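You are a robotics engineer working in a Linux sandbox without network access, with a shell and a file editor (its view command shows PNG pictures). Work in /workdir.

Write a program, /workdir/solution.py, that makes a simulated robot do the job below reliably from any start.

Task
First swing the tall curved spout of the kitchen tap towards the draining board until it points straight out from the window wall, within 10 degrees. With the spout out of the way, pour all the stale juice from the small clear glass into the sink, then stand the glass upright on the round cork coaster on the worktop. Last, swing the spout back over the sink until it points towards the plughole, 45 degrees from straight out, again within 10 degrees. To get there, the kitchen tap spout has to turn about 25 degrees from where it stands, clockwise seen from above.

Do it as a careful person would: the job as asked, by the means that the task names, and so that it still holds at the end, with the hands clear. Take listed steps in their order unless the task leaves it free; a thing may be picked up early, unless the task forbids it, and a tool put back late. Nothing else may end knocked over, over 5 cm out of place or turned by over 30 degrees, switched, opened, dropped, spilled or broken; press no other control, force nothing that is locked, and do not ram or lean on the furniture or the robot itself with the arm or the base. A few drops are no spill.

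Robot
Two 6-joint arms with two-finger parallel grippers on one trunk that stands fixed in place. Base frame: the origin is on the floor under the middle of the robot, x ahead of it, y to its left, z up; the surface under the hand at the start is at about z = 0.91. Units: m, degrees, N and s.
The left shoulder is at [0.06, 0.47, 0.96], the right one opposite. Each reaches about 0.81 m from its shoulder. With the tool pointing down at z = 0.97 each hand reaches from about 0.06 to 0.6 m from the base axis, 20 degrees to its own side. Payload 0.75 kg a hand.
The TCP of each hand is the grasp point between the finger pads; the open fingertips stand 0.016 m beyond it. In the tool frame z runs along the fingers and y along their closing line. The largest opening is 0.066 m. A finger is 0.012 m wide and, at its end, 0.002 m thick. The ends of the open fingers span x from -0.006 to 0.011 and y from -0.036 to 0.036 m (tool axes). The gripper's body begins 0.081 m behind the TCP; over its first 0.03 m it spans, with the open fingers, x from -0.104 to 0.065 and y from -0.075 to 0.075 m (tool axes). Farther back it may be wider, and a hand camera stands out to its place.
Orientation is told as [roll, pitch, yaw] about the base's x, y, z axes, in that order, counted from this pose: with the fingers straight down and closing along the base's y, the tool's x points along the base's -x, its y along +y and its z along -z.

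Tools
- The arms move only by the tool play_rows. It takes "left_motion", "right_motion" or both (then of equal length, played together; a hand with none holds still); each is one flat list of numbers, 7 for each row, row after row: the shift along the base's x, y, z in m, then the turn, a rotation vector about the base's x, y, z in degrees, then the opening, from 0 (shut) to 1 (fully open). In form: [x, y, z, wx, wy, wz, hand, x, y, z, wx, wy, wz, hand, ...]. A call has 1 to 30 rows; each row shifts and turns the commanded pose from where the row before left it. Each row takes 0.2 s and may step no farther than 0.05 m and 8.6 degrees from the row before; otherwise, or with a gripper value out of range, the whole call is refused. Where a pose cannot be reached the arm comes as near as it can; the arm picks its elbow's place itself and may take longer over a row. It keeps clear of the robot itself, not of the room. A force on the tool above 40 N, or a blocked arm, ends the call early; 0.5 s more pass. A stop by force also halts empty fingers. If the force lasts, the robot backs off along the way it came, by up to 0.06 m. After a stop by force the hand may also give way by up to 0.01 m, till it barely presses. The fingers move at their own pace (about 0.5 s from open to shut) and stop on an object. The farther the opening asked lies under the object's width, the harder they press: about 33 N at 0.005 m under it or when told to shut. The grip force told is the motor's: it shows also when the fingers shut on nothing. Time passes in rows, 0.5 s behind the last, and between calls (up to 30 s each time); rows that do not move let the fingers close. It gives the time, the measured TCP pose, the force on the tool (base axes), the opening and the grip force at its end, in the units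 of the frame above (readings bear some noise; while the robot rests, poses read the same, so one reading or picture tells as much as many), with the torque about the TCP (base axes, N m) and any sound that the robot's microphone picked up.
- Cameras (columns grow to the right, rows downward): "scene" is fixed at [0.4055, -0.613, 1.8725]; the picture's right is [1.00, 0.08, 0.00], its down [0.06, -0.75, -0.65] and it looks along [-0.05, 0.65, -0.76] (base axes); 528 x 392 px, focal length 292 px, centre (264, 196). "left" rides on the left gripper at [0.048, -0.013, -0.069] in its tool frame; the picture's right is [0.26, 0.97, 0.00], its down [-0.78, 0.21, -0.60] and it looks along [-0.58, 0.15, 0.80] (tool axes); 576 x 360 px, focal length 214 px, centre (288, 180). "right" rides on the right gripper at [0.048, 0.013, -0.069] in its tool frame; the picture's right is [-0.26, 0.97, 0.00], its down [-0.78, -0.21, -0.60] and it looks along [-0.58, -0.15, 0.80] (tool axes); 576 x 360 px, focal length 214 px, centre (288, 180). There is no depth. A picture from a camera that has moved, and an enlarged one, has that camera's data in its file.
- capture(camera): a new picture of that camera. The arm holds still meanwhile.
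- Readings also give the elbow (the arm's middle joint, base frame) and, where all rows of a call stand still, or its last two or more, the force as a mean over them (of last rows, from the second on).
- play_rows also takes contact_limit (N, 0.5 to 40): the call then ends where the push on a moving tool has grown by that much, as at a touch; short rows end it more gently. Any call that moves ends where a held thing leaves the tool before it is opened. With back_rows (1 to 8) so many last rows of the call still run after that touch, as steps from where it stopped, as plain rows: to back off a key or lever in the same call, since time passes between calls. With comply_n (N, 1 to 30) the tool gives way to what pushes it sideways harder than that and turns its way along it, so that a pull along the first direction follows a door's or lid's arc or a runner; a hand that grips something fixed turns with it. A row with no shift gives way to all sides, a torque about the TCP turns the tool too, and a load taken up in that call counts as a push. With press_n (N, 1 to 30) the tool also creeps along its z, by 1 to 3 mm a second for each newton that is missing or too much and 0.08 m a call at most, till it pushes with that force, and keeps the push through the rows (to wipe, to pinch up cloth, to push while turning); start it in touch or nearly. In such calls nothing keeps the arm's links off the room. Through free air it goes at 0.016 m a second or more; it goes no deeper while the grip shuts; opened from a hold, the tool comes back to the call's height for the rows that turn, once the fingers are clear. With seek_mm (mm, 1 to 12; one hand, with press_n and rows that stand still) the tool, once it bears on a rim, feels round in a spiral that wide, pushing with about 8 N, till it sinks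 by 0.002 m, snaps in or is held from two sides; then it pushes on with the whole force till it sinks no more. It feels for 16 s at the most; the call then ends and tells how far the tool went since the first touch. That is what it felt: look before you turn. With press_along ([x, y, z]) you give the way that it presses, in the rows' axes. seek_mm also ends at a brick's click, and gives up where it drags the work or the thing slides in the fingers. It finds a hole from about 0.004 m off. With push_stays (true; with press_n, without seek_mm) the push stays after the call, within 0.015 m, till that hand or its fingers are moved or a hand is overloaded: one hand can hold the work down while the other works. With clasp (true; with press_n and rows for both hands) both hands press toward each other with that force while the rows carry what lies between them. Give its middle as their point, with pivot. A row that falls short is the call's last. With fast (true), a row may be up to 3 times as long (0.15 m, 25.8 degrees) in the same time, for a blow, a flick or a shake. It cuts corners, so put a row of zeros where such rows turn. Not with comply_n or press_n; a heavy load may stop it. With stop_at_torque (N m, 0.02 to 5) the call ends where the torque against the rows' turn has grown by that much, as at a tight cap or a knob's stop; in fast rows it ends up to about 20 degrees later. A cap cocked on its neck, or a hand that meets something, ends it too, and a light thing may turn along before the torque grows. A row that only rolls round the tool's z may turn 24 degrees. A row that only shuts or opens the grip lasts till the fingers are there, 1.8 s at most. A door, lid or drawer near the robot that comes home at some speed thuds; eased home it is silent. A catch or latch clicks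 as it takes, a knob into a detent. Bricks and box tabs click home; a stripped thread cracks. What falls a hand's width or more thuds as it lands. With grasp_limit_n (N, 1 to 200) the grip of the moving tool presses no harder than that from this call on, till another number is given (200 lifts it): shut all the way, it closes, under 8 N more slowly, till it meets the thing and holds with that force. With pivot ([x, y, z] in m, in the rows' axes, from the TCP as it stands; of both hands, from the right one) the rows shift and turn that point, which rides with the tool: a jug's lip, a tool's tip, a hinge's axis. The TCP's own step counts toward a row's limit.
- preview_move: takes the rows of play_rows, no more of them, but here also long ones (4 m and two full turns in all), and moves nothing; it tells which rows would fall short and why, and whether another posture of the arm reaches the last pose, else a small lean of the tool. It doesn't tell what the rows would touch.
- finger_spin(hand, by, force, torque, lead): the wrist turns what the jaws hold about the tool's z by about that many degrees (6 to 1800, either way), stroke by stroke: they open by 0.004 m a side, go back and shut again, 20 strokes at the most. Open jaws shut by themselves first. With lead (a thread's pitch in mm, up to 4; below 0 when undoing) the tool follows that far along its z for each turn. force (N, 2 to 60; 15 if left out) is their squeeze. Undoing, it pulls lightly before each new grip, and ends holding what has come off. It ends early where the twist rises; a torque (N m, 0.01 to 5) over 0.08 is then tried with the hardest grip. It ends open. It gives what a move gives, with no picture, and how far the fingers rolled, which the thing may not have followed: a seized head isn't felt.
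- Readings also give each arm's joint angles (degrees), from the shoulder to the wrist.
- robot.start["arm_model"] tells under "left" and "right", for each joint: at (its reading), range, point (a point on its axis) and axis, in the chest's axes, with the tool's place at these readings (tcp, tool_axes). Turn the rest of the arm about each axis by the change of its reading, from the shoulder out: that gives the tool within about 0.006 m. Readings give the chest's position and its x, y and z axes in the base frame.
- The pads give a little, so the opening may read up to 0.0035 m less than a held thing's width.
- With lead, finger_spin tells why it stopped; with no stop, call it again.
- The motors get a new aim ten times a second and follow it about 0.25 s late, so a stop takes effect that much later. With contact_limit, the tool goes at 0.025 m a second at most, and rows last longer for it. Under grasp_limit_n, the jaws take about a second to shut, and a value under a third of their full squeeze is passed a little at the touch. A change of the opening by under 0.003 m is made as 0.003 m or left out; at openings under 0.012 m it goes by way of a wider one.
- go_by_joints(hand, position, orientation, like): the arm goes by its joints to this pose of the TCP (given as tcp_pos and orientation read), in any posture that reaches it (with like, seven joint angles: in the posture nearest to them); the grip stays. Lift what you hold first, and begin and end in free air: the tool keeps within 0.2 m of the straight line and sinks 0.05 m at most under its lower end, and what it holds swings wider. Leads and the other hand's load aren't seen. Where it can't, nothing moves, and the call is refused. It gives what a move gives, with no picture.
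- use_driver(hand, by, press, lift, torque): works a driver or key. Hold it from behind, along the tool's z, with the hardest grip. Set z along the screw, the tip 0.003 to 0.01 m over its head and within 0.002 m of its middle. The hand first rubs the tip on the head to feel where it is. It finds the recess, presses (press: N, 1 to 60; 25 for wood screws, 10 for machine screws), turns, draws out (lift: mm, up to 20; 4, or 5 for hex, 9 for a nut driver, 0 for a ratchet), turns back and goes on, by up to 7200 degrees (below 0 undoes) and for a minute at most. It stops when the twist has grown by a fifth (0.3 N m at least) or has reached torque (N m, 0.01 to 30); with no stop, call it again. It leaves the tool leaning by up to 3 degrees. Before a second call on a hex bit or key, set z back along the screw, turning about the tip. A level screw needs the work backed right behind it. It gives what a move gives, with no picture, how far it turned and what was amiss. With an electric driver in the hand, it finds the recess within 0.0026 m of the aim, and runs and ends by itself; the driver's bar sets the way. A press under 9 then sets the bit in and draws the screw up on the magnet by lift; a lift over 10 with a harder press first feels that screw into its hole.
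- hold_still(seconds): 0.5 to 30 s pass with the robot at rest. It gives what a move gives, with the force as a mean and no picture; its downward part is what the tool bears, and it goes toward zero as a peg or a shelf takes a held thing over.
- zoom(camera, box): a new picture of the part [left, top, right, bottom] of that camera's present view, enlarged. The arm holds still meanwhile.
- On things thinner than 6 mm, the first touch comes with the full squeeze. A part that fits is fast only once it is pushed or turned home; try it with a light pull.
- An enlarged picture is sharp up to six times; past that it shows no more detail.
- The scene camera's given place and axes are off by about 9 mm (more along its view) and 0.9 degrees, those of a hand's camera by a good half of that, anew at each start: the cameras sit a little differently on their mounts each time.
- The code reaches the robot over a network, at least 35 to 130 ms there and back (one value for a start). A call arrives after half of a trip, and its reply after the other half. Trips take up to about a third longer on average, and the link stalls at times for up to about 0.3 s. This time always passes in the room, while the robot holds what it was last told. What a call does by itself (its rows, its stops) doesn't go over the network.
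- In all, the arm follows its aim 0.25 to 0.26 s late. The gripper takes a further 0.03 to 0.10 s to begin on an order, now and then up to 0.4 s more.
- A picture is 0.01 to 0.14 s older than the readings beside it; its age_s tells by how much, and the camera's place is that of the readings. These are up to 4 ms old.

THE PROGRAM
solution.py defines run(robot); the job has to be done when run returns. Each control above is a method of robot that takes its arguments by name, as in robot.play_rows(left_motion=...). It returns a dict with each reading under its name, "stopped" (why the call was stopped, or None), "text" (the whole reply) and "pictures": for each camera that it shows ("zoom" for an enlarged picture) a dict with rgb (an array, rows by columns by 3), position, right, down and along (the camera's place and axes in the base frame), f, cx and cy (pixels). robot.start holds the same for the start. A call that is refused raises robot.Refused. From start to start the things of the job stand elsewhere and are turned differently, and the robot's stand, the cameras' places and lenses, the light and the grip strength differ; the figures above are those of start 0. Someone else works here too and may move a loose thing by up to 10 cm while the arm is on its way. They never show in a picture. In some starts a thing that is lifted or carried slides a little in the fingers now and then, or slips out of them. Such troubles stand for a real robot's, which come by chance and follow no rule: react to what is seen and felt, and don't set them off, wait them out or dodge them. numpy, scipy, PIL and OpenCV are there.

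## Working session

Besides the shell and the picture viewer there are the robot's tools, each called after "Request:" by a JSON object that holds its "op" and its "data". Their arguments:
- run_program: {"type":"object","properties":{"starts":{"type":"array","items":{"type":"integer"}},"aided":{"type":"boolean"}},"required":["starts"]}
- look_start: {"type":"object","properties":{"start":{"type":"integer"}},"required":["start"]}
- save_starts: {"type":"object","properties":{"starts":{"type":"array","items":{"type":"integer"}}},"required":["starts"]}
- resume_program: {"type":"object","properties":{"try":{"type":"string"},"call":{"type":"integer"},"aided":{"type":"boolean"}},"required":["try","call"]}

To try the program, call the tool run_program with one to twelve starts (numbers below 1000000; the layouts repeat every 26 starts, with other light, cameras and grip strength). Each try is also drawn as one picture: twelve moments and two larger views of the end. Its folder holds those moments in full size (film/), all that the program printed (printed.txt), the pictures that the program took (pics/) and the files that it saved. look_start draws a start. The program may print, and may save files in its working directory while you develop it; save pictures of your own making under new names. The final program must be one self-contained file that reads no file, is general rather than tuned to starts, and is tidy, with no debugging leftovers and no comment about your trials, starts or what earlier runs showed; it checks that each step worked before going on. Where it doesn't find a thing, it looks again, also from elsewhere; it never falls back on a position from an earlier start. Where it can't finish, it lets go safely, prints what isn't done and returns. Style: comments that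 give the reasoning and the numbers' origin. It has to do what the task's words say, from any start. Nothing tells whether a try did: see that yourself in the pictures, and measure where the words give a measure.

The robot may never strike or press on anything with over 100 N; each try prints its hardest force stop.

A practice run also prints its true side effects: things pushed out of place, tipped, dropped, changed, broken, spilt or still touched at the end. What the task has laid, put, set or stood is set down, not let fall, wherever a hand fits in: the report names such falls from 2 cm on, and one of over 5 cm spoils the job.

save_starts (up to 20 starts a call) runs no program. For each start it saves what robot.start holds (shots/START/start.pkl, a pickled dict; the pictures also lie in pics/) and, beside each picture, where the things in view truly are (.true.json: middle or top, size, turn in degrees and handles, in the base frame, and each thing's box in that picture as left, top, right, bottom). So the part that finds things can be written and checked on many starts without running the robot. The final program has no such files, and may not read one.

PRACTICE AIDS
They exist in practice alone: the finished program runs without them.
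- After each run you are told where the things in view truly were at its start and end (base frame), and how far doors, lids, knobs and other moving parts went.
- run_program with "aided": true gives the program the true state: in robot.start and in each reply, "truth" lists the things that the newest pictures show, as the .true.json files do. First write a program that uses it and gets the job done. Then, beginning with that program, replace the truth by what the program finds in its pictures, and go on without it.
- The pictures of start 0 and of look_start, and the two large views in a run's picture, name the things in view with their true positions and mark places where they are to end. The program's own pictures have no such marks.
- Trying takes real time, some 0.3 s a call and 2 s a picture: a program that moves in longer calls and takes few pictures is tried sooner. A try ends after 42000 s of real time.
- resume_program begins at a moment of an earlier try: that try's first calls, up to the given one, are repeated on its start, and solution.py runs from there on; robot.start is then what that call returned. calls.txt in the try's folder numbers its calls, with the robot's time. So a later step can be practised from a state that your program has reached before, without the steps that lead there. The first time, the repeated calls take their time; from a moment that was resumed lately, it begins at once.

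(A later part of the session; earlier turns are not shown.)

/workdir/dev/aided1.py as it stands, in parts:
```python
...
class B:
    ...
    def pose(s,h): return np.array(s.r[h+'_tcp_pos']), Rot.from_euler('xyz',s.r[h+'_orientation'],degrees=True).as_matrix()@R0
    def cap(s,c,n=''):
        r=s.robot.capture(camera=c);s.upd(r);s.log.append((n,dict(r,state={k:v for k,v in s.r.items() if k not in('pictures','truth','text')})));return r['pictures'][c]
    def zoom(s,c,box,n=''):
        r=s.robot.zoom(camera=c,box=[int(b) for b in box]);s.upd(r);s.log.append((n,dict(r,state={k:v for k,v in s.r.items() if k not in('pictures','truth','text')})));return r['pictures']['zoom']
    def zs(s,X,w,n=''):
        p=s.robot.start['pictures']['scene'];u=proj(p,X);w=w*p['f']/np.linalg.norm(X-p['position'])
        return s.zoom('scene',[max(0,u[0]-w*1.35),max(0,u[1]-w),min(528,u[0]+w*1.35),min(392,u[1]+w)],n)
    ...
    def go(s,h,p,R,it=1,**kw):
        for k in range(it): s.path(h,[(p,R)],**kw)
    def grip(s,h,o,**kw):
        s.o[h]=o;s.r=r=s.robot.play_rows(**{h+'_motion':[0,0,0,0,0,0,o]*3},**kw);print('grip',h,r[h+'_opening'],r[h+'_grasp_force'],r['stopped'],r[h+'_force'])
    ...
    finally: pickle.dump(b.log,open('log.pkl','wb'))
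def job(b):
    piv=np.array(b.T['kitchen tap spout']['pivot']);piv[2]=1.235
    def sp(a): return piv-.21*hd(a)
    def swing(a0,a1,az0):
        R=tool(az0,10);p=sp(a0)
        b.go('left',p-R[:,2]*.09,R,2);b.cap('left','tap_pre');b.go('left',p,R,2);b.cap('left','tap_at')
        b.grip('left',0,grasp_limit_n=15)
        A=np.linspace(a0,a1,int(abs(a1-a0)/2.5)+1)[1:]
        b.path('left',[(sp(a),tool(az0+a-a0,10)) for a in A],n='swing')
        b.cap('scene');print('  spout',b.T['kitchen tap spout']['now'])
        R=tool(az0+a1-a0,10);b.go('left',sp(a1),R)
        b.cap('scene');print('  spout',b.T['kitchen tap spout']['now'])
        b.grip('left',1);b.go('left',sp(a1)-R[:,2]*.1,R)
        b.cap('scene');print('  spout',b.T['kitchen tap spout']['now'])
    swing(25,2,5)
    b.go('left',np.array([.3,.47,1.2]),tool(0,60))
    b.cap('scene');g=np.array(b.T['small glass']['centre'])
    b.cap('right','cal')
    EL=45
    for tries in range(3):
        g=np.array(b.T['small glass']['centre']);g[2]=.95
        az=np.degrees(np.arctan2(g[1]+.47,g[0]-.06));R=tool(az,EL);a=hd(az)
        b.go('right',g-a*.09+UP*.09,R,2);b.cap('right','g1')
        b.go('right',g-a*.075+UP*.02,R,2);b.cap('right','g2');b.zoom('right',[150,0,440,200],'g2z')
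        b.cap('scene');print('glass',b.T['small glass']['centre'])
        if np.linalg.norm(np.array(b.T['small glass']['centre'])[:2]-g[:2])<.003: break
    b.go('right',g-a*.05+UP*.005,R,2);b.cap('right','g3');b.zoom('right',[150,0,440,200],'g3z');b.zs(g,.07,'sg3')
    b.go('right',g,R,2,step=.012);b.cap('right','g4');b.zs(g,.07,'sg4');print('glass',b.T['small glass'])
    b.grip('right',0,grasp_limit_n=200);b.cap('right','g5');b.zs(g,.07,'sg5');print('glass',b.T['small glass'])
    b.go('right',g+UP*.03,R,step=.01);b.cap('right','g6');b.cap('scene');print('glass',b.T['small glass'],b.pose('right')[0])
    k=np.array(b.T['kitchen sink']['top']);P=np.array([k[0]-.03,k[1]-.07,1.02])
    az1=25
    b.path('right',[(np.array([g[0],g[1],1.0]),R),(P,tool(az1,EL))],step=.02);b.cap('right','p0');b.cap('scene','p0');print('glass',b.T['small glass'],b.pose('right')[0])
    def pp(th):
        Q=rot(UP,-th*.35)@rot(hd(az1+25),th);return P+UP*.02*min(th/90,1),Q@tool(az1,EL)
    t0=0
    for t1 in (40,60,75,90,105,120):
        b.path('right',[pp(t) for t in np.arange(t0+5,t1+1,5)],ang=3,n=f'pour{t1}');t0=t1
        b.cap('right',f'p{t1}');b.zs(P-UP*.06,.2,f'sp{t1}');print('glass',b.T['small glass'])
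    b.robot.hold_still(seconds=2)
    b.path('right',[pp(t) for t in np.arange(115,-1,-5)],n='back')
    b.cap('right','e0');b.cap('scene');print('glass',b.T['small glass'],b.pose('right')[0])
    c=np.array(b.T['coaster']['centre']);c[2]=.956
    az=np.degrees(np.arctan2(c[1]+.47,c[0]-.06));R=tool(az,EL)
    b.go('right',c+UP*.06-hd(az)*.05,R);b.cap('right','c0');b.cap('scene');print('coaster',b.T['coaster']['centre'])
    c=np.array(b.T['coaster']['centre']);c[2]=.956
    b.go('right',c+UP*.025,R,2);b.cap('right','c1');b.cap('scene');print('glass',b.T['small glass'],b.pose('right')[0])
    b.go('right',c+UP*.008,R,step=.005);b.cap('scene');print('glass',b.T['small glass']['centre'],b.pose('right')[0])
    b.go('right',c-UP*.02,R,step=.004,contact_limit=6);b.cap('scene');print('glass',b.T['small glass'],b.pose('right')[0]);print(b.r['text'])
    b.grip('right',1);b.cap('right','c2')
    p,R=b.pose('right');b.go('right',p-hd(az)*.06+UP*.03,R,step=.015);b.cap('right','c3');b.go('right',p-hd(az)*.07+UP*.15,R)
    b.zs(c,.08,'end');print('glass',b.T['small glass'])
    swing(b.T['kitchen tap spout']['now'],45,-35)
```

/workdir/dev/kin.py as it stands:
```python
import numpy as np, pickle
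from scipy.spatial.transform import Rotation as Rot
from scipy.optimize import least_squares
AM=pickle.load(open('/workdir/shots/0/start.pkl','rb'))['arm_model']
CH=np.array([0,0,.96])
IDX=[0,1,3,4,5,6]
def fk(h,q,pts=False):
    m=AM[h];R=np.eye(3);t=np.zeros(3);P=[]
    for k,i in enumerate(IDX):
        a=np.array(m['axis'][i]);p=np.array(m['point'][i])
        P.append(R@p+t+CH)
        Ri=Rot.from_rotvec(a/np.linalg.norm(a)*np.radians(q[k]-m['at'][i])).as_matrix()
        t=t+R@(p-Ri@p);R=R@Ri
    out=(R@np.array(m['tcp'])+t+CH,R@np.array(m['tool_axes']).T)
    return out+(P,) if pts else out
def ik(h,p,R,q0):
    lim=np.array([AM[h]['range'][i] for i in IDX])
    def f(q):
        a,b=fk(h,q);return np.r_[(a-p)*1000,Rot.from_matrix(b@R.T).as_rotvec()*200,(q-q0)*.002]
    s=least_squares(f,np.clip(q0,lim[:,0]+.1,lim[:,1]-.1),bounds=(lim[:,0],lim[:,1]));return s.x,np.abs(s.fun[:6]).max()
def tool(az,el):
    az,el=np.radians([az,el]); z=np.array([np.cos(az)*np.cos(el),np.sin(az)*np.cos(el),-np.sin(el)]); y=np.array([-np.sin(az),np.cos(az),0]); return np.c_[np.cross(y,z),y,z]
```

View /workdir/pics/a.png

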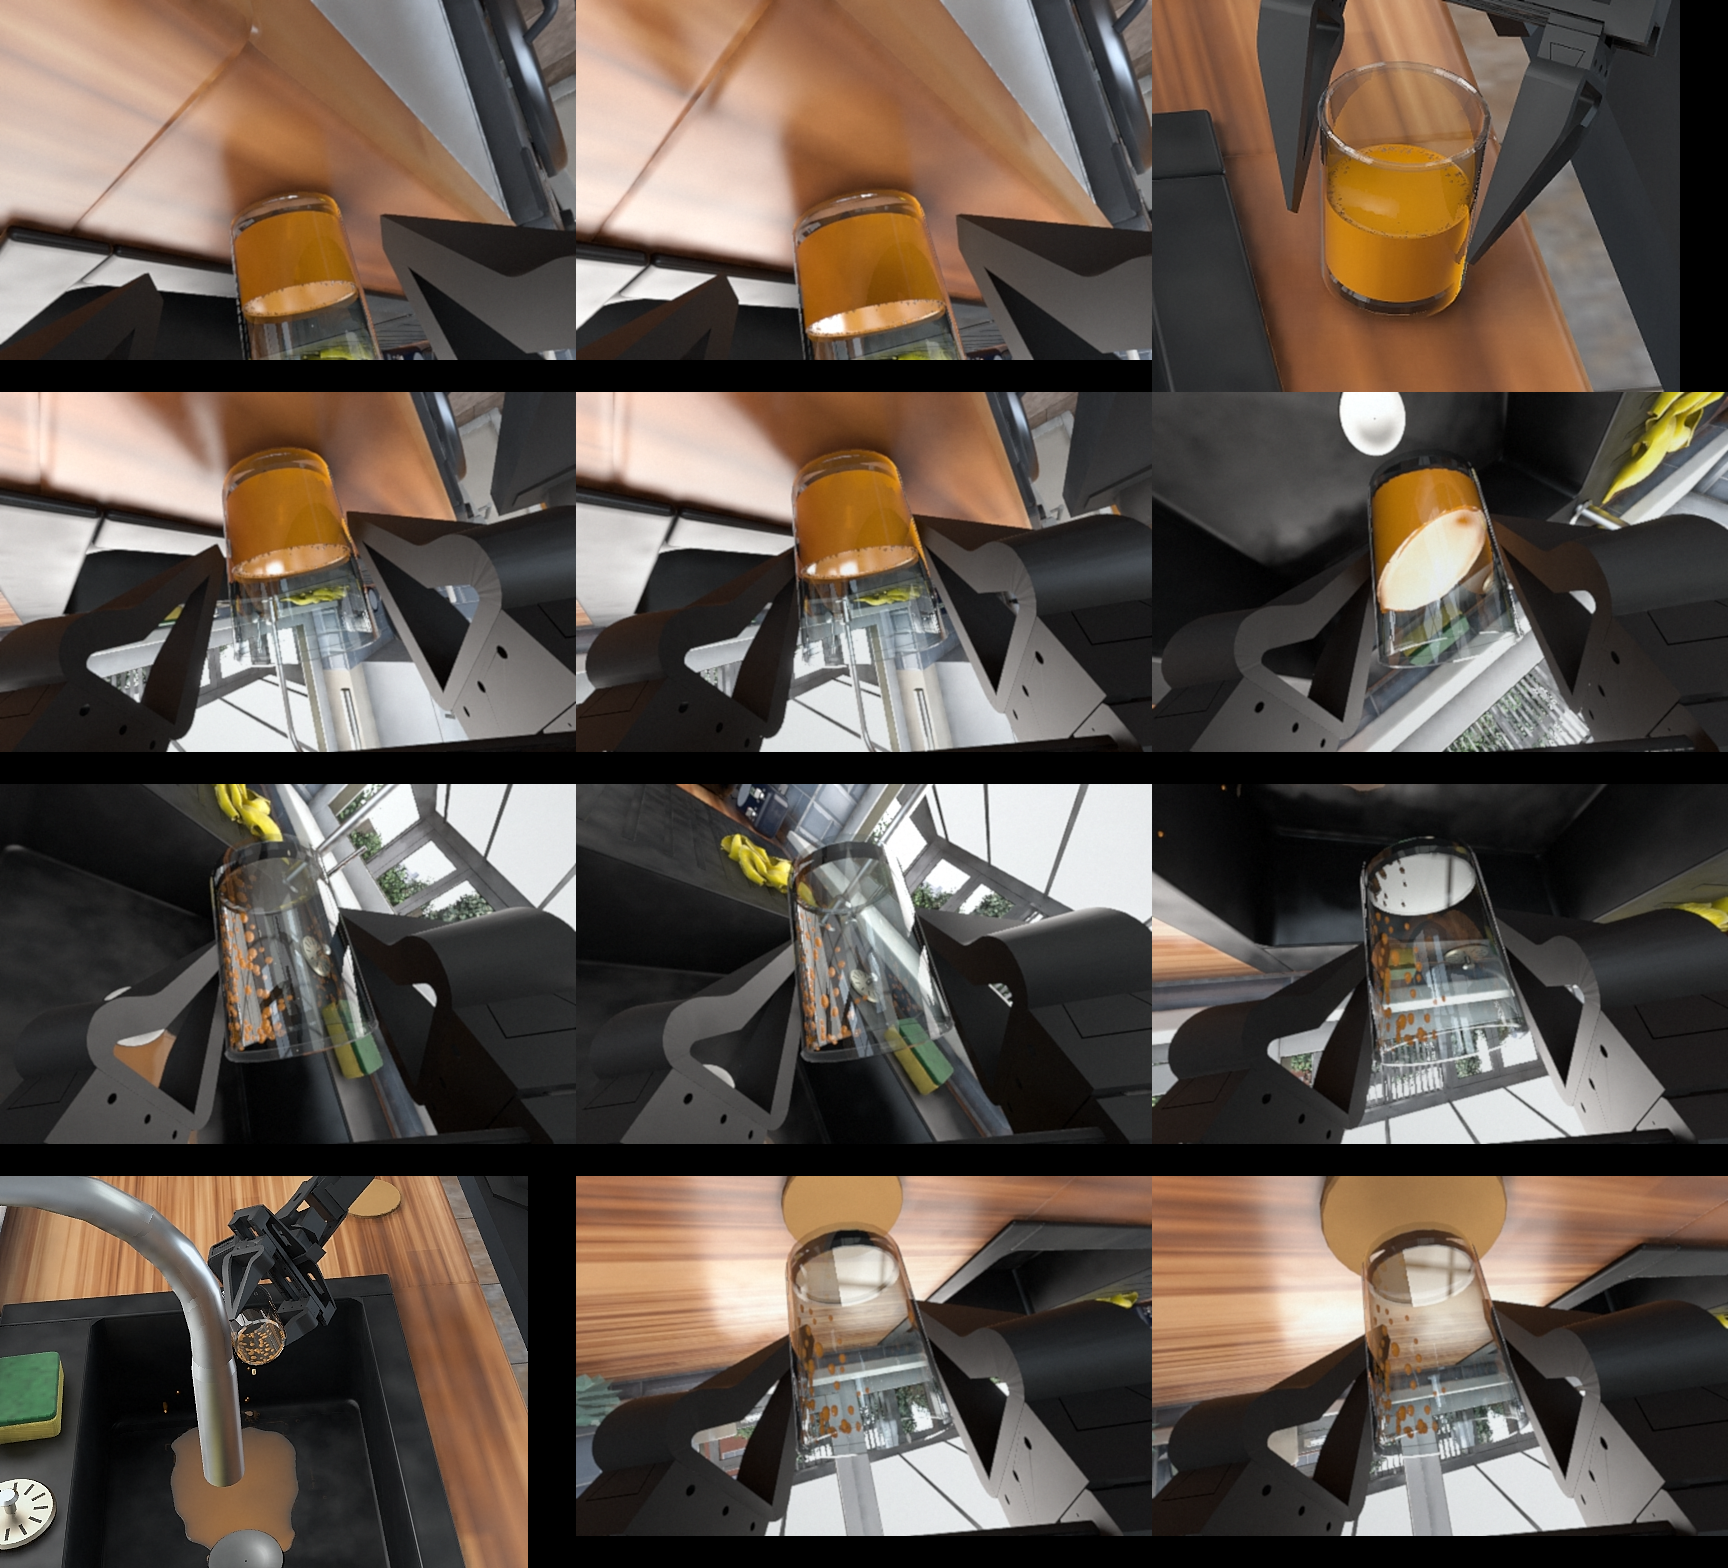

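```bash
cd /workdir/dev; cat > t2.py <<'E'
from kin import *
np.set_printoptions(precision=0,suppress=True,linewidth=170)
UP=np.array([0,0,1.])
def hd(az): return np.array([np.cos(np.radians(az)),np.sin(np.radians(az)),0])
def rot(a,d): return Rot.from_rotvec(np.asarray(a)*np.radians(d)).as_matrix()
hull=np.array([[x,y,z] for x,y in ((-.104,.035),(-.104,-.035),(.065,.03),(.065,-.03),(.035,.075),(.035,-.075),(-.035,.075),(-.035,-.075)) for z in(-.081,-.13)])
def path(lipxy,el,sg,psi,off,zl):
    az=np.degrees(np.arctan2(lipxy[1]+.47,lipxy[0]-.06));q=np.array([az,20,90,0,20,0.]);out=[]
    for th in range(0,126,5):
        b=hd(az+sg*psi);Q=rot(b,sg*th);R=Q@tool(az,el)
        zaz=np.degrees(np.arctan2(R[1,2],R[0,2]));Y=rot(UP,(az-zaz)*(1-off));Q=Y@Q;R=Y@R
        m=hd(az+sg*psi-sg*90)
        lip=Q@(m*.03+UP*.035)
        p=np.array([*lipxy,zl])-lip
        q,e=ik('right',p,R,q);P=fk('right',q,True)[2]
        H=p+hull@R.T
        u=Q@UP
        out.append((th,q.copy(),e,H[:,2].min()*1000,P[4][2]*1000,p*1000,np.degrees(np.arctan2(u[1],u[0])),np.hypot(*(H[:,:2]-lipxy).T)[H[:,2]<zl].min()*1000 if (H[:,2]<zl).any() else 0))
    return out
for el in (40,45):
 for sg,lip in ((1,(.54,0.0)),(-1,(.53,.01))):
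  for psi,off in((15,.3),(25,.3)):
    o=path(np.array(lip),el,sg,psi,off,1.0);print('el',el,'sg',sg,'psi',psi,'off',off)
    for r in o[::6]+[o[-1]]: print('   ',r[0],r[1],'hull z %.0f wrist z %.0f'%r[3:5],r[5],'mouth %.0f clr %.0f'%r[6:8])
E
python3 t2.py
```

```text
el 40 sg 1 psi 15 off 0.3
    0 [48. 35. 70. -6. 25.  7.] hull z 967 wrist z 1094 [514.  15. 965.] mouth 0 clr 103
    30 [47. 37. 62.  8. 32. 30.] hull z 981 wrist z 1116 [512.  33. 985.] mouth -49 clr 102
    60 [45. 36. 66. 34. 22. 35.] hull z 977 wrist z 1107 [ 520.   40. 1008.] mouth -63 clr 79
    90 [ 42.  34.  76. 113.  21. -18.] hull z 968 wrist z 1070 [ 528.   33. 1030.] mouth -70 clr 72
    120 [ 39.  38.  82. 147.  44. -30.] hull z 940 wrist z 1013 [ 535.   14. 1043.] mouth -70 clr 62
    125 [ 39.  39.  82. 150.  48. -28.] hull z 930 wrist z 1003 [ 536.   11. 1045.] mouth -70 clr 60
el 40 sg 1 psi 25 off 0.3
    0 [47. 34. 71. -6. 25.  7.] hull z 967 wrist z 1094 [512.  11. 965.] mouth 0 clr 108
    30 [47. 38. 58.  7. 41. 31.] hull z 990 wrist z 1128 [507.  28. 985.] mouth -40 clr 108
    60 [44. 38. 58. 24. 34. 49.] hull z 993 wrist z 1129 [ 517.   39. 1008.] mouth -59 clr 109
    90 [41. 35. 71. 77. 23. 22.] hull z 979 wrist z 1095 [ 527.   32. 1030.] mouth -68 clr 81
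    120 [ 38.  36.  80. 132.  39. -10.] hull z 946 wrist z 1035 [ 535.   14. 1043.] mouth -70 clr 73
    125 [ 37.  37.  80. 136.  43. -10.] hull z 936 wrist z 1024 [ 536.   11. 1045.] mouth -70 clr 72
el 40 sg -1 psi 15 off 0.3
    0 [42. 35. 70.  6. 25. -7.] hull z 967 wrist z 1094 [545. -16. 965.] mouth 0 clr 103
    30 [ 43.  37.  62.  -8.  32. -30.] hull z 981 wrist z 1116 [563. -18. 985.] mouth 139 clr 102
    60 [ 45.  36.  66. -34.  22. -35.] hull z 977 wrist z 1107 [ 570.  -10. 1008.] mouth 153 clr 79
    90 [  48.   34.   76. -112.   21.   18.] hull z 968 wrist z 1070 [ 563.   -2. 1030.] mouth 160 clr 72
    120 [  51.   38.   82. -147.   44.   29.] hull z 940 wrist z 1014 [ 544.    5. 1043.] mouth 160 clr 62
    125 [  51.   39.   82. -150.   48.   28.] hull z 930 wrist z 1003 [ 541.    6. 1045.] mouth 160 clr 60
el 40 sg -1 psi 25 off 0.3
    0 [43. 34. 71.  6. 25. -7.] hull z 967 wrist z 1094 [541. -18. 965.] mouth 0 clr 108
    30 [ 43.  38.  58.  -7.  41. -31.] hull z 990 wrist z 1128 [558. -23. 985.] mouth 130 clr 108
    60 [ 46.  38.  58. -24.  34. -49.] hull z 993 wrist z 1129 [ 569.  -13. 1008.] mouth 149 clr 109
    90 [ 49.  35.  71. -77.  23. -22.] hull z 979 wrist z 1095 [ 562.   -3. 1030.] mouth 158 clr 81
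    120 [  52.   36.   80. -132.   39.   10.] hull z 946 wrist z 1035 [ 544.    5. 1043.] mouth 160 clr 73
    125 [  53.   37.   80. -136.   43.   10.] hull z 936 wrist z 1024 [ 541.    6. 1045.] mouth 160 clr 72
el 45 sg 1 psi 15 off 0.3
    0 [48. 37. 64. -4. 34.  5.] hull z 976 wrist z 1106 [514.  15. 965.] mouth 0 clr 101
    30 [47. 40. 55.  8. 40. 32.] hull z 987 wrist z 1125 [513.  34. 985.] mouth -52 clr 100
    60 [44. 37. 63. 34. 26. 37.] hull z 980 wrist z 1111 [ 522.   42. 1008.] mouth -67 clr 77
    90 [ 41.  35.  75. 112.  23. -17.] hull z 966 wrist z 1067 [ 530.   34. 1030.] mouth -73 clr 69
    120 [ 39.  39.  81. 147.  47. -30.] hull z 936 wrist z 1004 [ 536.   15. 1043.] mouth -73 clr 56
    125 [ 39.  40.  81. 150.  52. -29.] hull z 926 wrist z 993 [ 537.   11. 1045.] mouth -73 clr 54
el 45 sg 1 psi 25 off 0.3
    0 [47. 36. 66. -4. 33.  5.] hull z 976 wrist z 1106 [512.  11. 965.] mouth 0 clr 106
    30 [47. 42. 50.  7. 49. 34.] hull z 996 wrist z 1137 [509.  30. 985.] mouth -44 clr 106
    60 [44. 39. 55. 25. 38. 51.] hull z 996 wrist z 1131 [ 520.   40. 1008.] mouth -63 clr 106
    90 [40. 35. 70. 82. 25. 19.] hull z 976 wrist z 1090 [ 529.   33. 1030.] mouth -72 clr 77
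    120 [ 37.  38.  79. 134.  43. -12.] hull z 940 wrist z 1024 [ 536.   15. 1043.] mouth -73 clr 68
    125 [ 37.  39.  79. 138.  48. -12.] hull z 930 wrist z 1012 [ 537.   11. 1045.] mouth -73 clr 66
el 45 sg -1 psi 15 off 0.3
    0 [42. 37. 64.  4. 34. -6.] hull z 976 wrist z 1106 [545. -16. 965.] mouth 0 clr 101
    30 [ 43.  40.  55.  -8.  40. -32.] hull z 987 wrist z 1125 [564. -17. 985.] mouth 142 clr 100
    60 [ 46.  37.  63. -34.  26. -37.] hull z 980 wrist z 1111 [ 572.   -8. 1008.] mouth 157 clr 77
    90 [  49.   35.   75. -112.   23.   17.] hull z 966 wrist z 1067 [ 564.   -0. 1030.] mouth 163 clr 69
    120 [  51.   39.   81. -147.   47.   30.] hull z 936 wrist z 1004 [ 545.    6. 1043.] mouth 163 clr 56
    125 [  51.   40.   81. -150.   52.   29.] hull z 926 wrist z 994 [ 541.    7. 1045.] mouth 163 clr 54
el 45 sg -1 psi 25 off 0.3
    0 [43. 36. 66.  4. 33. -5.] hull z 976 wrist z 1106 [541. -18. 965.] mouth 0 clr 106
    30 [ 43.  42.  50.  -7.  49. -34.] hull z 996 wrist z 1137 [560. -21. 985.] mouth 134 clr 106
    60 [ 46.  39.  55. -25.  38. -51.] hull z 996 wrist z 1131 [ 570.  -10. 1008.] mouth 153 clr 106
    90 [ 50.  35.  70. -82.  25. -19.] hull z 976 wrist z 1090 [ 563.   -1. 1030.] mouth 162 clr 77
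    120 [  53.   38.   79. -134.   43.   12.] hull z 940 wrist z 1024 [ 545.    6. 1043.] mouth 163 clr 68
    125 [  53.   39.   79. -138.   48.   12.] hull z 930 wrist z 1012 [ 541.    7. 1045.] mouth 163 clr 66
```

```bash
cd /workdir; python3 - <<'E'
s=open('dev/aided1.py').read()
s=s[:s.index('def job(b):')]+'''
def job(b):
    T=b.T
    def G(n): 
        t=b.T['small glass'];p,R=b.pose('right');print('   glass',n,t['centre'],'tilt',t['tilt'],'foot',t['foot_top_z'][0],'in tool',np.round((np.array(t['centre'])-p)@R*1000,1),'coaster',b.T['coaster']['centre'][:2])
    b.zs(np.array([.69,.31,1.17]),.27,'z_tap');b.zs(np.array([.58,.08,.88]),.3,'z_sink');b.zs(np.array(T['small glass']['centre']),.07,'z_glass');b.zs(np.array(T['coaster']['centre']),.08,'z_coaster')
    b.zoom('right',[150,50,410,212],'zf_open');b.zoom('left',[166,50,426,212],'zf_left')
    piv=np.array(b.T['kitchen tap spout']['pivot']);piv[2]=1.235
    def sp(a): return piv-.21*hd(a)
    def swing(a0,a1,az0,az1,n):
        R=tool(az0,0);p=sp(a0)
        b.go('left',p-R[:,2]*.15-UP*.0,tool(az0,25),2);b.cap('left',n+'far')
        b.go('left',p-R[:,2]*.07,R,2);b.cap('left',n+'pre');b.go('left',p,R,2,step=.02);b.cap('left',n+'at')
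        b.grip('left',0,grasp_limit_n=10);b.cap('left',n+'grip');print('  spout',b.T['kitchen tap spout']['now'])
        k=int(abs(a1-a0)/2.5)+1
        b.path('left',[(sp(a),tool(z,0)) for a,z in zip(np.linspace(a0,a1,k)[1:],np.linspace(az0,az1,k)[1:])],n='swing')
        b.cap('left',n+'swung');p,R=b.pose('left');print('  spout',b.T['kitchen tap spout']['now'],'in tool',np.round((sp(b.T['kitchen tap spout']['now'])-p)@R*1000,1))
        b.grip('left',1);b.go('left',p-R[:,2]*.1,R);b.cap('left',n+'off')
        b.go('left',np.array([.3,.47,1.2]),tool(0,45));b.zs(np.array([.69,.31,1.17]),.27,n+'z_tap');print('  spout',b.T['kitchen tap spout']['now'])
    swing(25,4,-3,-20,'t1')
    b.cap('scene','s1');G('s1')
    EL=42
    for tries in range(3):
        g=np.array(b.T['small glass']['centre']);g[2]=.95
        az=np.degrees(np.arctan2(g[1]+.47,g[0]-.06));R=tool(az,EL);a=hd(az)
        b.go('right',g-a*.09+UP*.09,R,2);b.cap('right','g1');G('g1')
        if np.linalg.norm(np.array(b.T['small glass']['centre'])[:2]-g[:2])>.003: continue
        b.go('right',g-a*.08+UP*.015,R,2);b.cap('right','g2');G('g2')
        if np.linalg.norm(np.array(b.T['small glass']['centre'])[:2]-g[:2])<.003: break
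    b.go('right',g-a*.045+UP*.003,R,2);b.cap('right','g3');G('g3')
    b.go('right',g,R,2,step=.012);b.cap('right','g4');G('g4')
    b.grip('right',0,grasp_limit_n=200);b.cap('right','g5');G('g5')
    if b.r['right_opening']<.04: return
    b.go('right',g+UP*.03,R,2,step=.01);b.cap('right','g6');G('g6')
    k=np.array(b.T['kitchen sink']['top']);lip=np.array([k[0]-.03,k[1]-.085,1.015])
    az=np.degrees(np.arctan2(lip[1]+.47,lip[0]-.06))
    def pp(th):
        Q=rot(hd(az+18),th);z=Q@tool(az,EL)[:,2];Q=rot(UP,.7*(az-np.degrees(np.arctan2(z[1],z[0]))))@Q
        return lip+UP*.015*max(0,th-90)/30-Q@(hd(az-72)*.03+UP*.035),Q@tool(az,EL)
    b.path('right',[(np.array([g[0],g[1],.995]),R),(pp(0)[0]+UP*.015,pp(0)[1])],step=.02);b.cap('right','p0');G('p0')
    if b.r['right_opening']<.04: return
    t0=0
    for t1 in (40,80,120):
        b.path('right',[pp(t) for t in np.arange(t0+5,t1+1,5)],ang=3.5,n=f'pour{t1}');t0=t1
        b.cap('right',f'p{t1}');G(f'p{t1}')
    b.robot.hold_still(seconds=2)
    b.path('right',[pp(t) for t in np.arange(115,19,-5)]+[(pp(0)[0]+UP*.03,pp(0)[1])],n='back')
    b.cap('right','e0');G('e0');b.cap('scene','s2')
    if b.r['right_opening']<.04: return
    c=np.array(b.T['coaster']['centre']);c[2]=.956
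    az=np.degrees(np.arctan2(c[1]+.47,c[0]-.06));R=tool(az,EL)
    b.go('right',c+UP*.05-hd(az)*.07,R,2);b.cap('right','c0');G('c0')
    c=np.array(b.T['coaster']['centre']);c[2]=.956
    b.go('right',c+UP*.025,R,2);b.cap('right','c1');G('c1')
    b.go('right',c-UP*.03,R,step=.004,contact_limit=6);b.cap('right','c2');G('c2')
    b.grip('right',1);b.cap('right','c3')
    p,R=b.pose('right');b.go('right',p-hd(az)*.06+UP*.03,R,step=.015);b.cap('right','c4');b.go('right',p-hd(az)*.07+UP*.1,R);b.cap('right','c5')
    b.go('right',np.array([.3,-.5,1.18]),tool(0,70));b.zs(c,.08,'end');G('end')
    swing(b.T['kitchen tap spout']['now'],45,-20,0,'t2')
'''
open('dev/aided2.py','w').write(s);open('solution.py','w').write(s)
E
```

```text
(no output)
```

Request:
{"op": "run_program", "data": {"starts": [0,1,3,4,5,6,7,8,10,11,15,16], "aided": true}}

```text
start 0: the program ran to its end; ended at 94 s after 88 calls; force stops 0; side effects: none; picture: runs/006_start0/film.png
truly, at the start (base frame, m): kitchen tap spout middle [0.696, 0.309, 1.279], turned to 25.0 degrees (shut 0.0, open 60.0); small glass middle [0.359, -0.223, 0.948], turned 163.0 degrees; kitchen sink top [0.56, 0.098, 0.748], turned -90.0 degrees; coaster middle [0.503, -0.347, 0.913], turned -178.0 degrees; cutlery top drawer middle [0.476, -0.458, 0.779], slid to 0.0 (shut 0.0, open 0.42); dish cloth middle [0.667, 0.489, 0.932], its own corners [[0.576, 0.519, 0.918], [0.657, 0.452, 0.918], [0.791, 0.464, 0.918], [0.705, 0.522, 0.957]], 28% lying open
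truly, at the end (base frame, m): kitchen tap spout middle [0.69, 0.325, 1.279], turned to 14.1 degrees (shut 0.0, open 60.0); small glass middle [0.499, -0.344, 0.954], turned 142.0 degrees; kitchen sink top [0.56, 0.098, 0.748], turned -90.0 degrees; coaster middle [0.504, -0.346, 0.913], turned -178.0 degrees; kitchen tap lever middle [0.772, 0.285, 0.986], turned to 0.0 degrees (shut 0.0, open 40.0); dish cloth middle [0.667, 0.489, 0.932], its own corners [[0.576, 0.519, 0.918], [0.657, 0.452, 0.918], [0.791, 0.464, 0.918], [0.705, 0.522, 0.957]], 28% lying open
truly, parts that move: kitchen tap spout turns from 0 (shut) to 60 (open) degrees: 25 at the start, 12.4 to 25.7 on the way, 14.1 at the end; cutlery top drawer slides from 0 (shut) to 420 (open) mm: 0 at the start, 0 to 0 on the way, 0 at the end; kitchen tap lever turns from 0 (shut) to 40 (open) degrees: 0 at the start, 0 to 0 on the way, 0 at the end
1.7, 0.0, 122.0, -0.6, 12.5, 1.2] 
66.9  right err [ 0.3  0.3 -2.2] [-0.   0.1  0.3] None [-10.2, -3.5, -3.6] 0.0523 32.6 [15.5, -1.5, 0.0, 121.2, 0.9, 12.5, -1.1] 
   glass c1 [0.499, -0.345, 0.975] tilt 1 foot 0.937 in tool [ 5.3  2.8 -0.2] coaster [0.503, -0.347]
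68.4  right err [ 1.2  0.6 48.4] [-0.1  0.5  0.3] stopped in row 4 (right hand): the force on the tool changed by as much as was asked; the commanded pose now lies on the row's line, as far along as the tool got [-5.7, -0.4, -5.3] 0.0523 32.6 [15.5, -0.9, 0.0, 121.3, 1.3, 12.1, -1.4] 
   glass c2 [0.5, -0.344, 0.97] tilt 1 foot 0.932 in tool [5.5 3.4 0.5] coaster [0.503, -0.347]
grip right 0.066 0.1 None [-2.4, -1.1, -1.7]
72.5  right err [5.7 0.8 2.4] [-0.2 -0.5 -0.2] None [13.3, 2.6, -1.4] 0.066 0.0 [15.5, -13.9, 0.0, 128.5, 0.2, 17.7, -0.5] 
73.8  right err [-1.9 -0.3 -6. ] [-0.3  0.4 -0.3] None [3.3, 0.1, -8.4] 0.066 0.1 [15.7, -20.9, 0.0, 121.9, -0.2, 32.3, 0.1] 
76.1  right err [1.2 1.2 9.8] [ 0.7 -1.1  0. ] None [-3.3, 2.0, -8.6] 0.066 0.1 [-10.3, -30.3, 0.0, 95.2, 4.3, 94.4, -9.2] 
   glass end [0.499, -0.344, 0.954] tilt 0 foot 0.916 in tool [-99.1 151.9 292.9] coaster [0.504, -0.346]
77.8  left err [ 3.1 -0.6 -8.2] [ 0.1  0.9 -0. ] None [2.6, -2.7, -6.9] 0.066 0.1 [16.0, -27.4, 0.0, 105.8, -173.9, -37.8, 173.5] 
78.6  left err [ 1.   1.  -1.3] [0.5 0.3 0. ] None [4.1, 1.8, -7.7] 0.066 0.1 [16.0, -27.8, 0.0, 105.0, -174.5, -38.5, 173.5] 
80.4  left err [-19.8   5.9  15.2] [ 1.5  2.2 -0.1] None [0.4, 1.8, 5.0] 0.066 0.1 [17.0, -21.7, 0.0, 111.9, -129.1, -3.9, 128.3] 
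81.2  left err [-16.8   6.7  13.7] [0.6 2.2 0.4] None [-0.3, 4.6, 4.0] 0.066 0.0 [17.1, -21.2, 0.0, 112.0, -120.8, -2.8, 120.9] 
83.2  left err [ 1.7  0.9 -7.5] [0.5 0.8 0.3] None [-11.8, 6.8, -4.0] 0.066 0.1 [17.6, -4.1, 0.0, 100.3, -22.3, -5.8, 21.9] 
84.1  left err [ 1.3 -1.1 -3.6] [-0.1  0.5 -0.1] None [-7.7, 2.6, -3.8] 0.066 0.1 [17.7, -4.0, 0.0, 99.8, -24.1, -5.8, 24.2] 
grip left 0.0203 9.8 None [-3.3, 1.9, -0.2]
  spout 13.9
89.6 swing left err [-54.4 103.4  -1.1] [ -0.8   0.2 -19.4] None [-6.6, 5.6, -0.1] 0.0203 9.5 [18.0, -4.0, 0.0, 99.6, -13.5, -5.7, 14.2] 
  spout 14.1 in tool [-1.  -6.   1.3]
grip left 0.0655 0.0 None [-7.0, 3.1, -4.7]
92.7  left err [ 5.9 -5.9 -2.5] [ 0.1  0.3 -0.2] None [12.1, -5.1, 2.8] 0.0655 0.1 [18.0, -21.4, 0.0, 116.8, -17.6, -5.3, 18.3] 
93.7  left err [ 168.4 -134.7   29.8] [ -8.1 -41.6 -16.9] None [11.9, -5.3, 3.2] 0.0655 0.1 [18.1, -24.3, 0.0, 117.9, -19.4, -0.9, 20.7] 
  spout 14.1

start 1: the program ran to its end; ended at 92 s after 88 calls; force stops 0; side effects: none; picture: runs/006_start1/film.png
truly, at the start (base frame, m): kitchen tap spout middle [0.696, 0.309, 1.279], turned to 25.0 degrees (shut 0.0, open 60.0); small glass middle [0.32, -0.176, 0.948], turned 51.0 degrees; kitchen sink top [0.56, 0.098, 0.748], turned -90.0 degrees; coaster middle [0.368, -0.433, 0.913], turned -86.0 degrees; cutlery top drawer middle [0.476, -0.458, 0.779], slid to 0.0 (shut 0.0, open 0.42); dish cloth middle [0.667, 0.489, 0.932], its own corners [[0.576, 0.519, 0.918], [0.657, 0.452, 0.918], [0.791, 0.464, 0.918], [0.705, 0.522, 0.957]], 28% lying open
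truly, at the end (base frame, m): kitchen tap spout middle [0.689, 0.332, 1.279], turned to 8.6 degrees (shut 0.0, open 60.0); small glass middle [0.383, -0.434, 0.954], turned -4.0 degrees; kitchen sink top [0.56, 0.098, 0.748], turned -90.0 degrees; coaster middle [0.368, -0.433, 0.913], turned -85.0 degrees; cutlery top drawer middle [0.476, -0.458, 0.779], slid to 0.0 (shut 0.0, open 0.42)
truly, parts that move: kitchen tap spout turns from 0 (shut) to 60 (open) degrees: 25 at the start, 7.1 to 25 on the way, 8.6 at the end; cutlery top drawer slides from 0 (shut) to 420 (open) mm: 0 at the start, 0 to 0 on the way, 0 at the end; kitchen tap lever turns from 0 (shut) to 40 (open) degrees: 0 at the start, 0 to 0 on the way, 0 at the end; cutlery second drawer slides from 0 (shut) to 420 (open) mm: 0 at the start, 0 to 0 on the way, 0 at the end
542 17.1 [6.9, -31.9, 0.0, 148.8, -1.1, 16.3, 1.2] 
65.5  right err [ 1.3  0.7 -0.1] [-0.   0.1  0.3] None [-12.0, 0.5, -2.8] 0.0542 16.9 [6.7, -31.5, 0.0, 147.6, 1.3, 16.0, -1.7] 
   glass c1 [0.38, -0.436, 0.98] tilt 3 foot 0.941 in tool [-6.1 -5.   8.1] coaster [0.368, -0.433]
66.8  right err [ 2.9  0.8 53.4] [0.1 0.  0.4] stopped in row 3 (right hand): the force on the tool changed by as much as was asked; the commanded pose now lies on the row's line, as far along as the tool got [-1.6, -1.6, -4.8] 0.0542 17.6 [6.7, -31.0, 0.0, 147.6, 1.6, 15.4, -1.9] 
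   glass c2 [0.382, -0.436, 0.978] tilt 3 foot 0.939 in tool [-6.  -5.2  8.8] coaster [0.368, -0.433]
grip right 0.066 0.0 None [1.0, 2.2, -0.4]
70.0  right err [ 3.4 -0.2  2.1] [-0.1  0.1 -0.3] None [12.3, 3.2, 2.3] 0.066 0.2 [6.6, -48.7, 0.0, 149.7, 0.5, 31.0, -0.8] 
71.3  right err [-1.2 -0.6 -6.7] [ 0.1  0.7 -0.1] None [5.7, 1.3, -6.8] 0.066 0.1 [6.0, -53.1, 0.0, 139.1, 1.4, 46.5, -1.6] 
73.0  right err [-0.5  1.7  5.7] [ 0.2 -1.5  0.2] None [-6.5, 2.7, -11.3] 0.066 0.2 [-10.0, -31.2, 0.0, 96.8, 3.9, 93.3, -9.3] 
   glass end [0.383, -0.434, 0.954] tilt 0 foot 0.916 in tool [  7.1  63.3 246.4] coaster [0.368, -0.433]
75.0  left err [ 3.6 -0.7 -7.4] [0.1 1.  0.1] None [1.4, -2.7, -8.2] 0.0657 0.2 [11.6, -28.6, 0.0, 106.4, -167.9, -39.2, 167.1] 
75.8  left err [-0.1  0.1 -1.5] [0.  0.5 0. ] None [1.8, 0.6, -7.3] 0.0657 0.0 [11.6, -29.2, 0.0, 106.0, -168.0, -39.7, 167.1] 
77.8  left err [-17.1   5.5  16.6] [1.  1.5 0.2] None [1.4, 0.5, 3.2] 0.0657 0.0 [13.4, -22.6, 0.0, 113.0, -101.6, -6.6, 100.9] 
78.8  left err [ 0.2  1.7 -1.6] [0.4 0.  0.3] None [-0.1, -1.7, 4.7] 0.0657 0.1 [13.4, -19.0, 0.0, 114.5, -50.1, -8.2, 49.4] 
80.3  left err [ 0.5 -0.2 -6.8] [-0.3  0.8 -0.3] None [-11.1, 6.2, -5.3] 0.0657 0.1 [14.8, -5.7, 0.0, 102.1, -44.3, -8.0, 44.5] 
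81.1  left err [ 1.8 -0.3 -1.3] [ 0.1 -0.   0.1] None [-9.9, 7.2, -4.6] 0.0657 0.1 [15.0, -5.5, 0.0, 101.3, -39.9, -7.5, 39.5] 
grip left 0.0211 8.7 None [-5.2, 1.2, 0.3]
  spout 7.1
85.8 swing left err [-57.3 111.2  -1.7] [  0.8  -0.  -18.2] None [-10.6, 5.9, -2.4] 0.0205 9.5 [17.6, -4.9, 0.0, 100.7, -6.1, -5.7, 5.3] 
  spout 8.6 in tool [-1.6  5.1 -3.6]
grip left 0.0657 0.1 None [0.6, -0.4, 3.9]
89.8  left err [ 5.4 -5.4 -0.9] [-1.   0.6 -0.5] None [11.4, -3.9, 2.8] 0.0657 0.1 [17.7, -22.6, 0.0, 117.6, -12.8, -4.7, 13.1] 
92.3  left err [-3.6  2.6  3.8] [0.3 0.2 0.1] None [2.8, -1.6, -8.1] 0.0657 0.0 [-0.9, -45.7, 0.0, 109.3, 0.4, 71.6, -0.9] 
  spout 8.6

start 3: the program ran to its end; ended at 89 s after 88 calls; force stops 1, the hardest at 40 N; side effects: none; picture: runs/006_start3/film.png
truly, at the start (base frame, m): kitchen tap spout middle [0.696, 0.309, 1.279], turned to 25.0 degrees (shut 0.0, open 60.0); small glass middle [0.306, -0.205, 0.948], turned 79.0 degrees; kitchen sink top [0.56, 0.098, 0.748], turned -90.0 degrees; coaster middle [0.38, -0.355, 0.913], turned -79.0 degrees; cutlery top drawer middle [0.476, -0.458, 0.779], slid to 0.0 (shut 0.0, open 0.42); dish cloth middle [0.667, 0.489, 0.932], its own corners [[0.576, 0.519, 0.918], [0.657, 0.452, 0.918], [0.791, 0.464, 0.918], [0.705, 0.522, 0.957]], 28% lying open
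truly, at the end (base frame, m): kitchen tap spout middle [0.695, 0.312, 1.279], turned to 23.4 degrees (shut 0.0, open 60.0); small glass middle [0.385, -0.358, 0.954], turned 49.0 degrees; kitchen sink top [0.56, 0.098, 0.748], turned -90.0 degrees; coaster middle [0.38, -0.355, 0.913], turned -79.0 degrees; kitchen tap lever middle [0.772, 0.285, 0.986], turned to 0.0 degrees (shut 0.0, open 40.0); dish cloth middle [0.667, 0.489, 0.932], its own corners [[0.576, 0.519, 0.918], [0.657, 0.452, 0.918], [0.791, 0.464, 0.918], [0.705, 0.522, 0.957]], 28% lying open; cutlery top drawer middle [0.476, -0.458, 0.779], slid to 0.0 (shut 0.0, open 0.42)
truly, parts that move: kitchen tap spout turns from 0 (shut) to 60 (open) degrees: 25 at the start, 9.6 to 25 on the way, 23.4 at the end; cutlery top drawer slides from 0 (shut) to 420 (open) mm: 0 at the start, 0 to 0 on the way, 0 at the end; kitchen tap lever turns from 0 (shut) to 40 (open) degrees: 0 at the start, 0 to 0 on the way, 0 at the end; cutlery second drawer slides from 0 (shut) to 420 (open) mm: 0 at the start, 0 to 0 on the way, 0 at the end
2, -0.359, 0.975] tilt 1 foot 0.937 in tool [ 3.2 -4.5  2.4] coaster [0.38, -0.355]
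65.9  right err [ 3.1  1.8 53. ] [ 0.1 -0.4  0.2] stopped in row 3 (right hand): the force on the tool changed by as much as was asked; the commanded pose now lies on the row's line, as far along as the tool got [0.7, -0.5, -5.5] 0.0522 24.6 [19.9, -24.0, 0.0, 143.2, -0.1, 12.4, 0.0] 
   glass c2 [0.385, -0.358, 0.975] tilt 1 foot 0.937 in tool [ 2.9 -5.2  2.8] coaster [0.38, -0.355]
grip right 0.066 0.1 None [-2.3, -0.6, -4.5]
69.0  right err [2.7 1.3 1.6] [ 0.1 -0.2  0.3] None [11.4, 3.3, 1.6] 0.066 0.0 [19.9, -40.9, 0.0, 147.0, 0.3, 25.4, -0.4] 
70.3  right err [-1.  -1.7 -5.9] [-0.7  0.6 -0.2] None [2.9, 2.2, -8.6] 0.066 0.1 [20.2, -46.2, 0.0, 136.7, -1.2, 41.9, 0.8] 
72.1  right err [-0.3  2.1  7.2] [ 0.5 -1.3 -0. ] None [-5.5, 1.3, -11.5] 0.066 0.1 [-10.0, -30.9, 0.0, 96.2, 4.1, 93.8, -8.9] 
   glass end [0.385, -0.358, 0.954] tilt 0 foot 0.916 in tool [  5.7 138.  249.3] coaster [0.38, -0.355]
73.0  left err [ 45.6 -17.   -2.3] [ -7.  -22.5   3.8] None [1.7, -2.2, -1.8] 0.0659 0.1 [17.9, -24.6, 0.0, 118.3, -139.9, 2.9, 139.6] 
73.8  left err [ 45.3 -17.3  -4.2] [ -7.  -21.9   3.6] None [1.8, -2.7, -2.7] 0.0659 0.0 [17.8, -24.6, 0.0, 118.3, -138.6, 2.3, 138.4] 
74.6  left err [-29.9   9.9  -3.8] [0.6 1.9 3.6] None [-7.2, -1.2, -7.1] 0.0659 0.0 [17.8, -24.6, 0.0, 118.2, -136.4, 2.1, 136.5] 
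75.7  left err [-29.5   9.8   0.3] [0.5 1.6 3.5] None [-11.2, 1.0, -6.5] 0.0659 0.0 [17.8, -24.5, 0.0, 117.6, -136.0, 1.9, 136.0] 
77.2  left err [-54.8  18.1  -0.9] [0.3 1.7 3.2] None [-10.5, 2.3, -5.0] 0.0659 0.0 [18.0, -16.3, 0.0, 110.9, -159.0, 3.1, 159.3] 
78.2  left err [-37.2   9.6  -1.2] [0.3 1.  2.6] None [-12.3, 3.3, -3.6] 0.0659 0.1 [18.1, -12.6, 0.0, 107.9, -169.9, 4.2, 169.9] 
grip left 0.0 10.5 None [-8.8, 1.4, -5.3]
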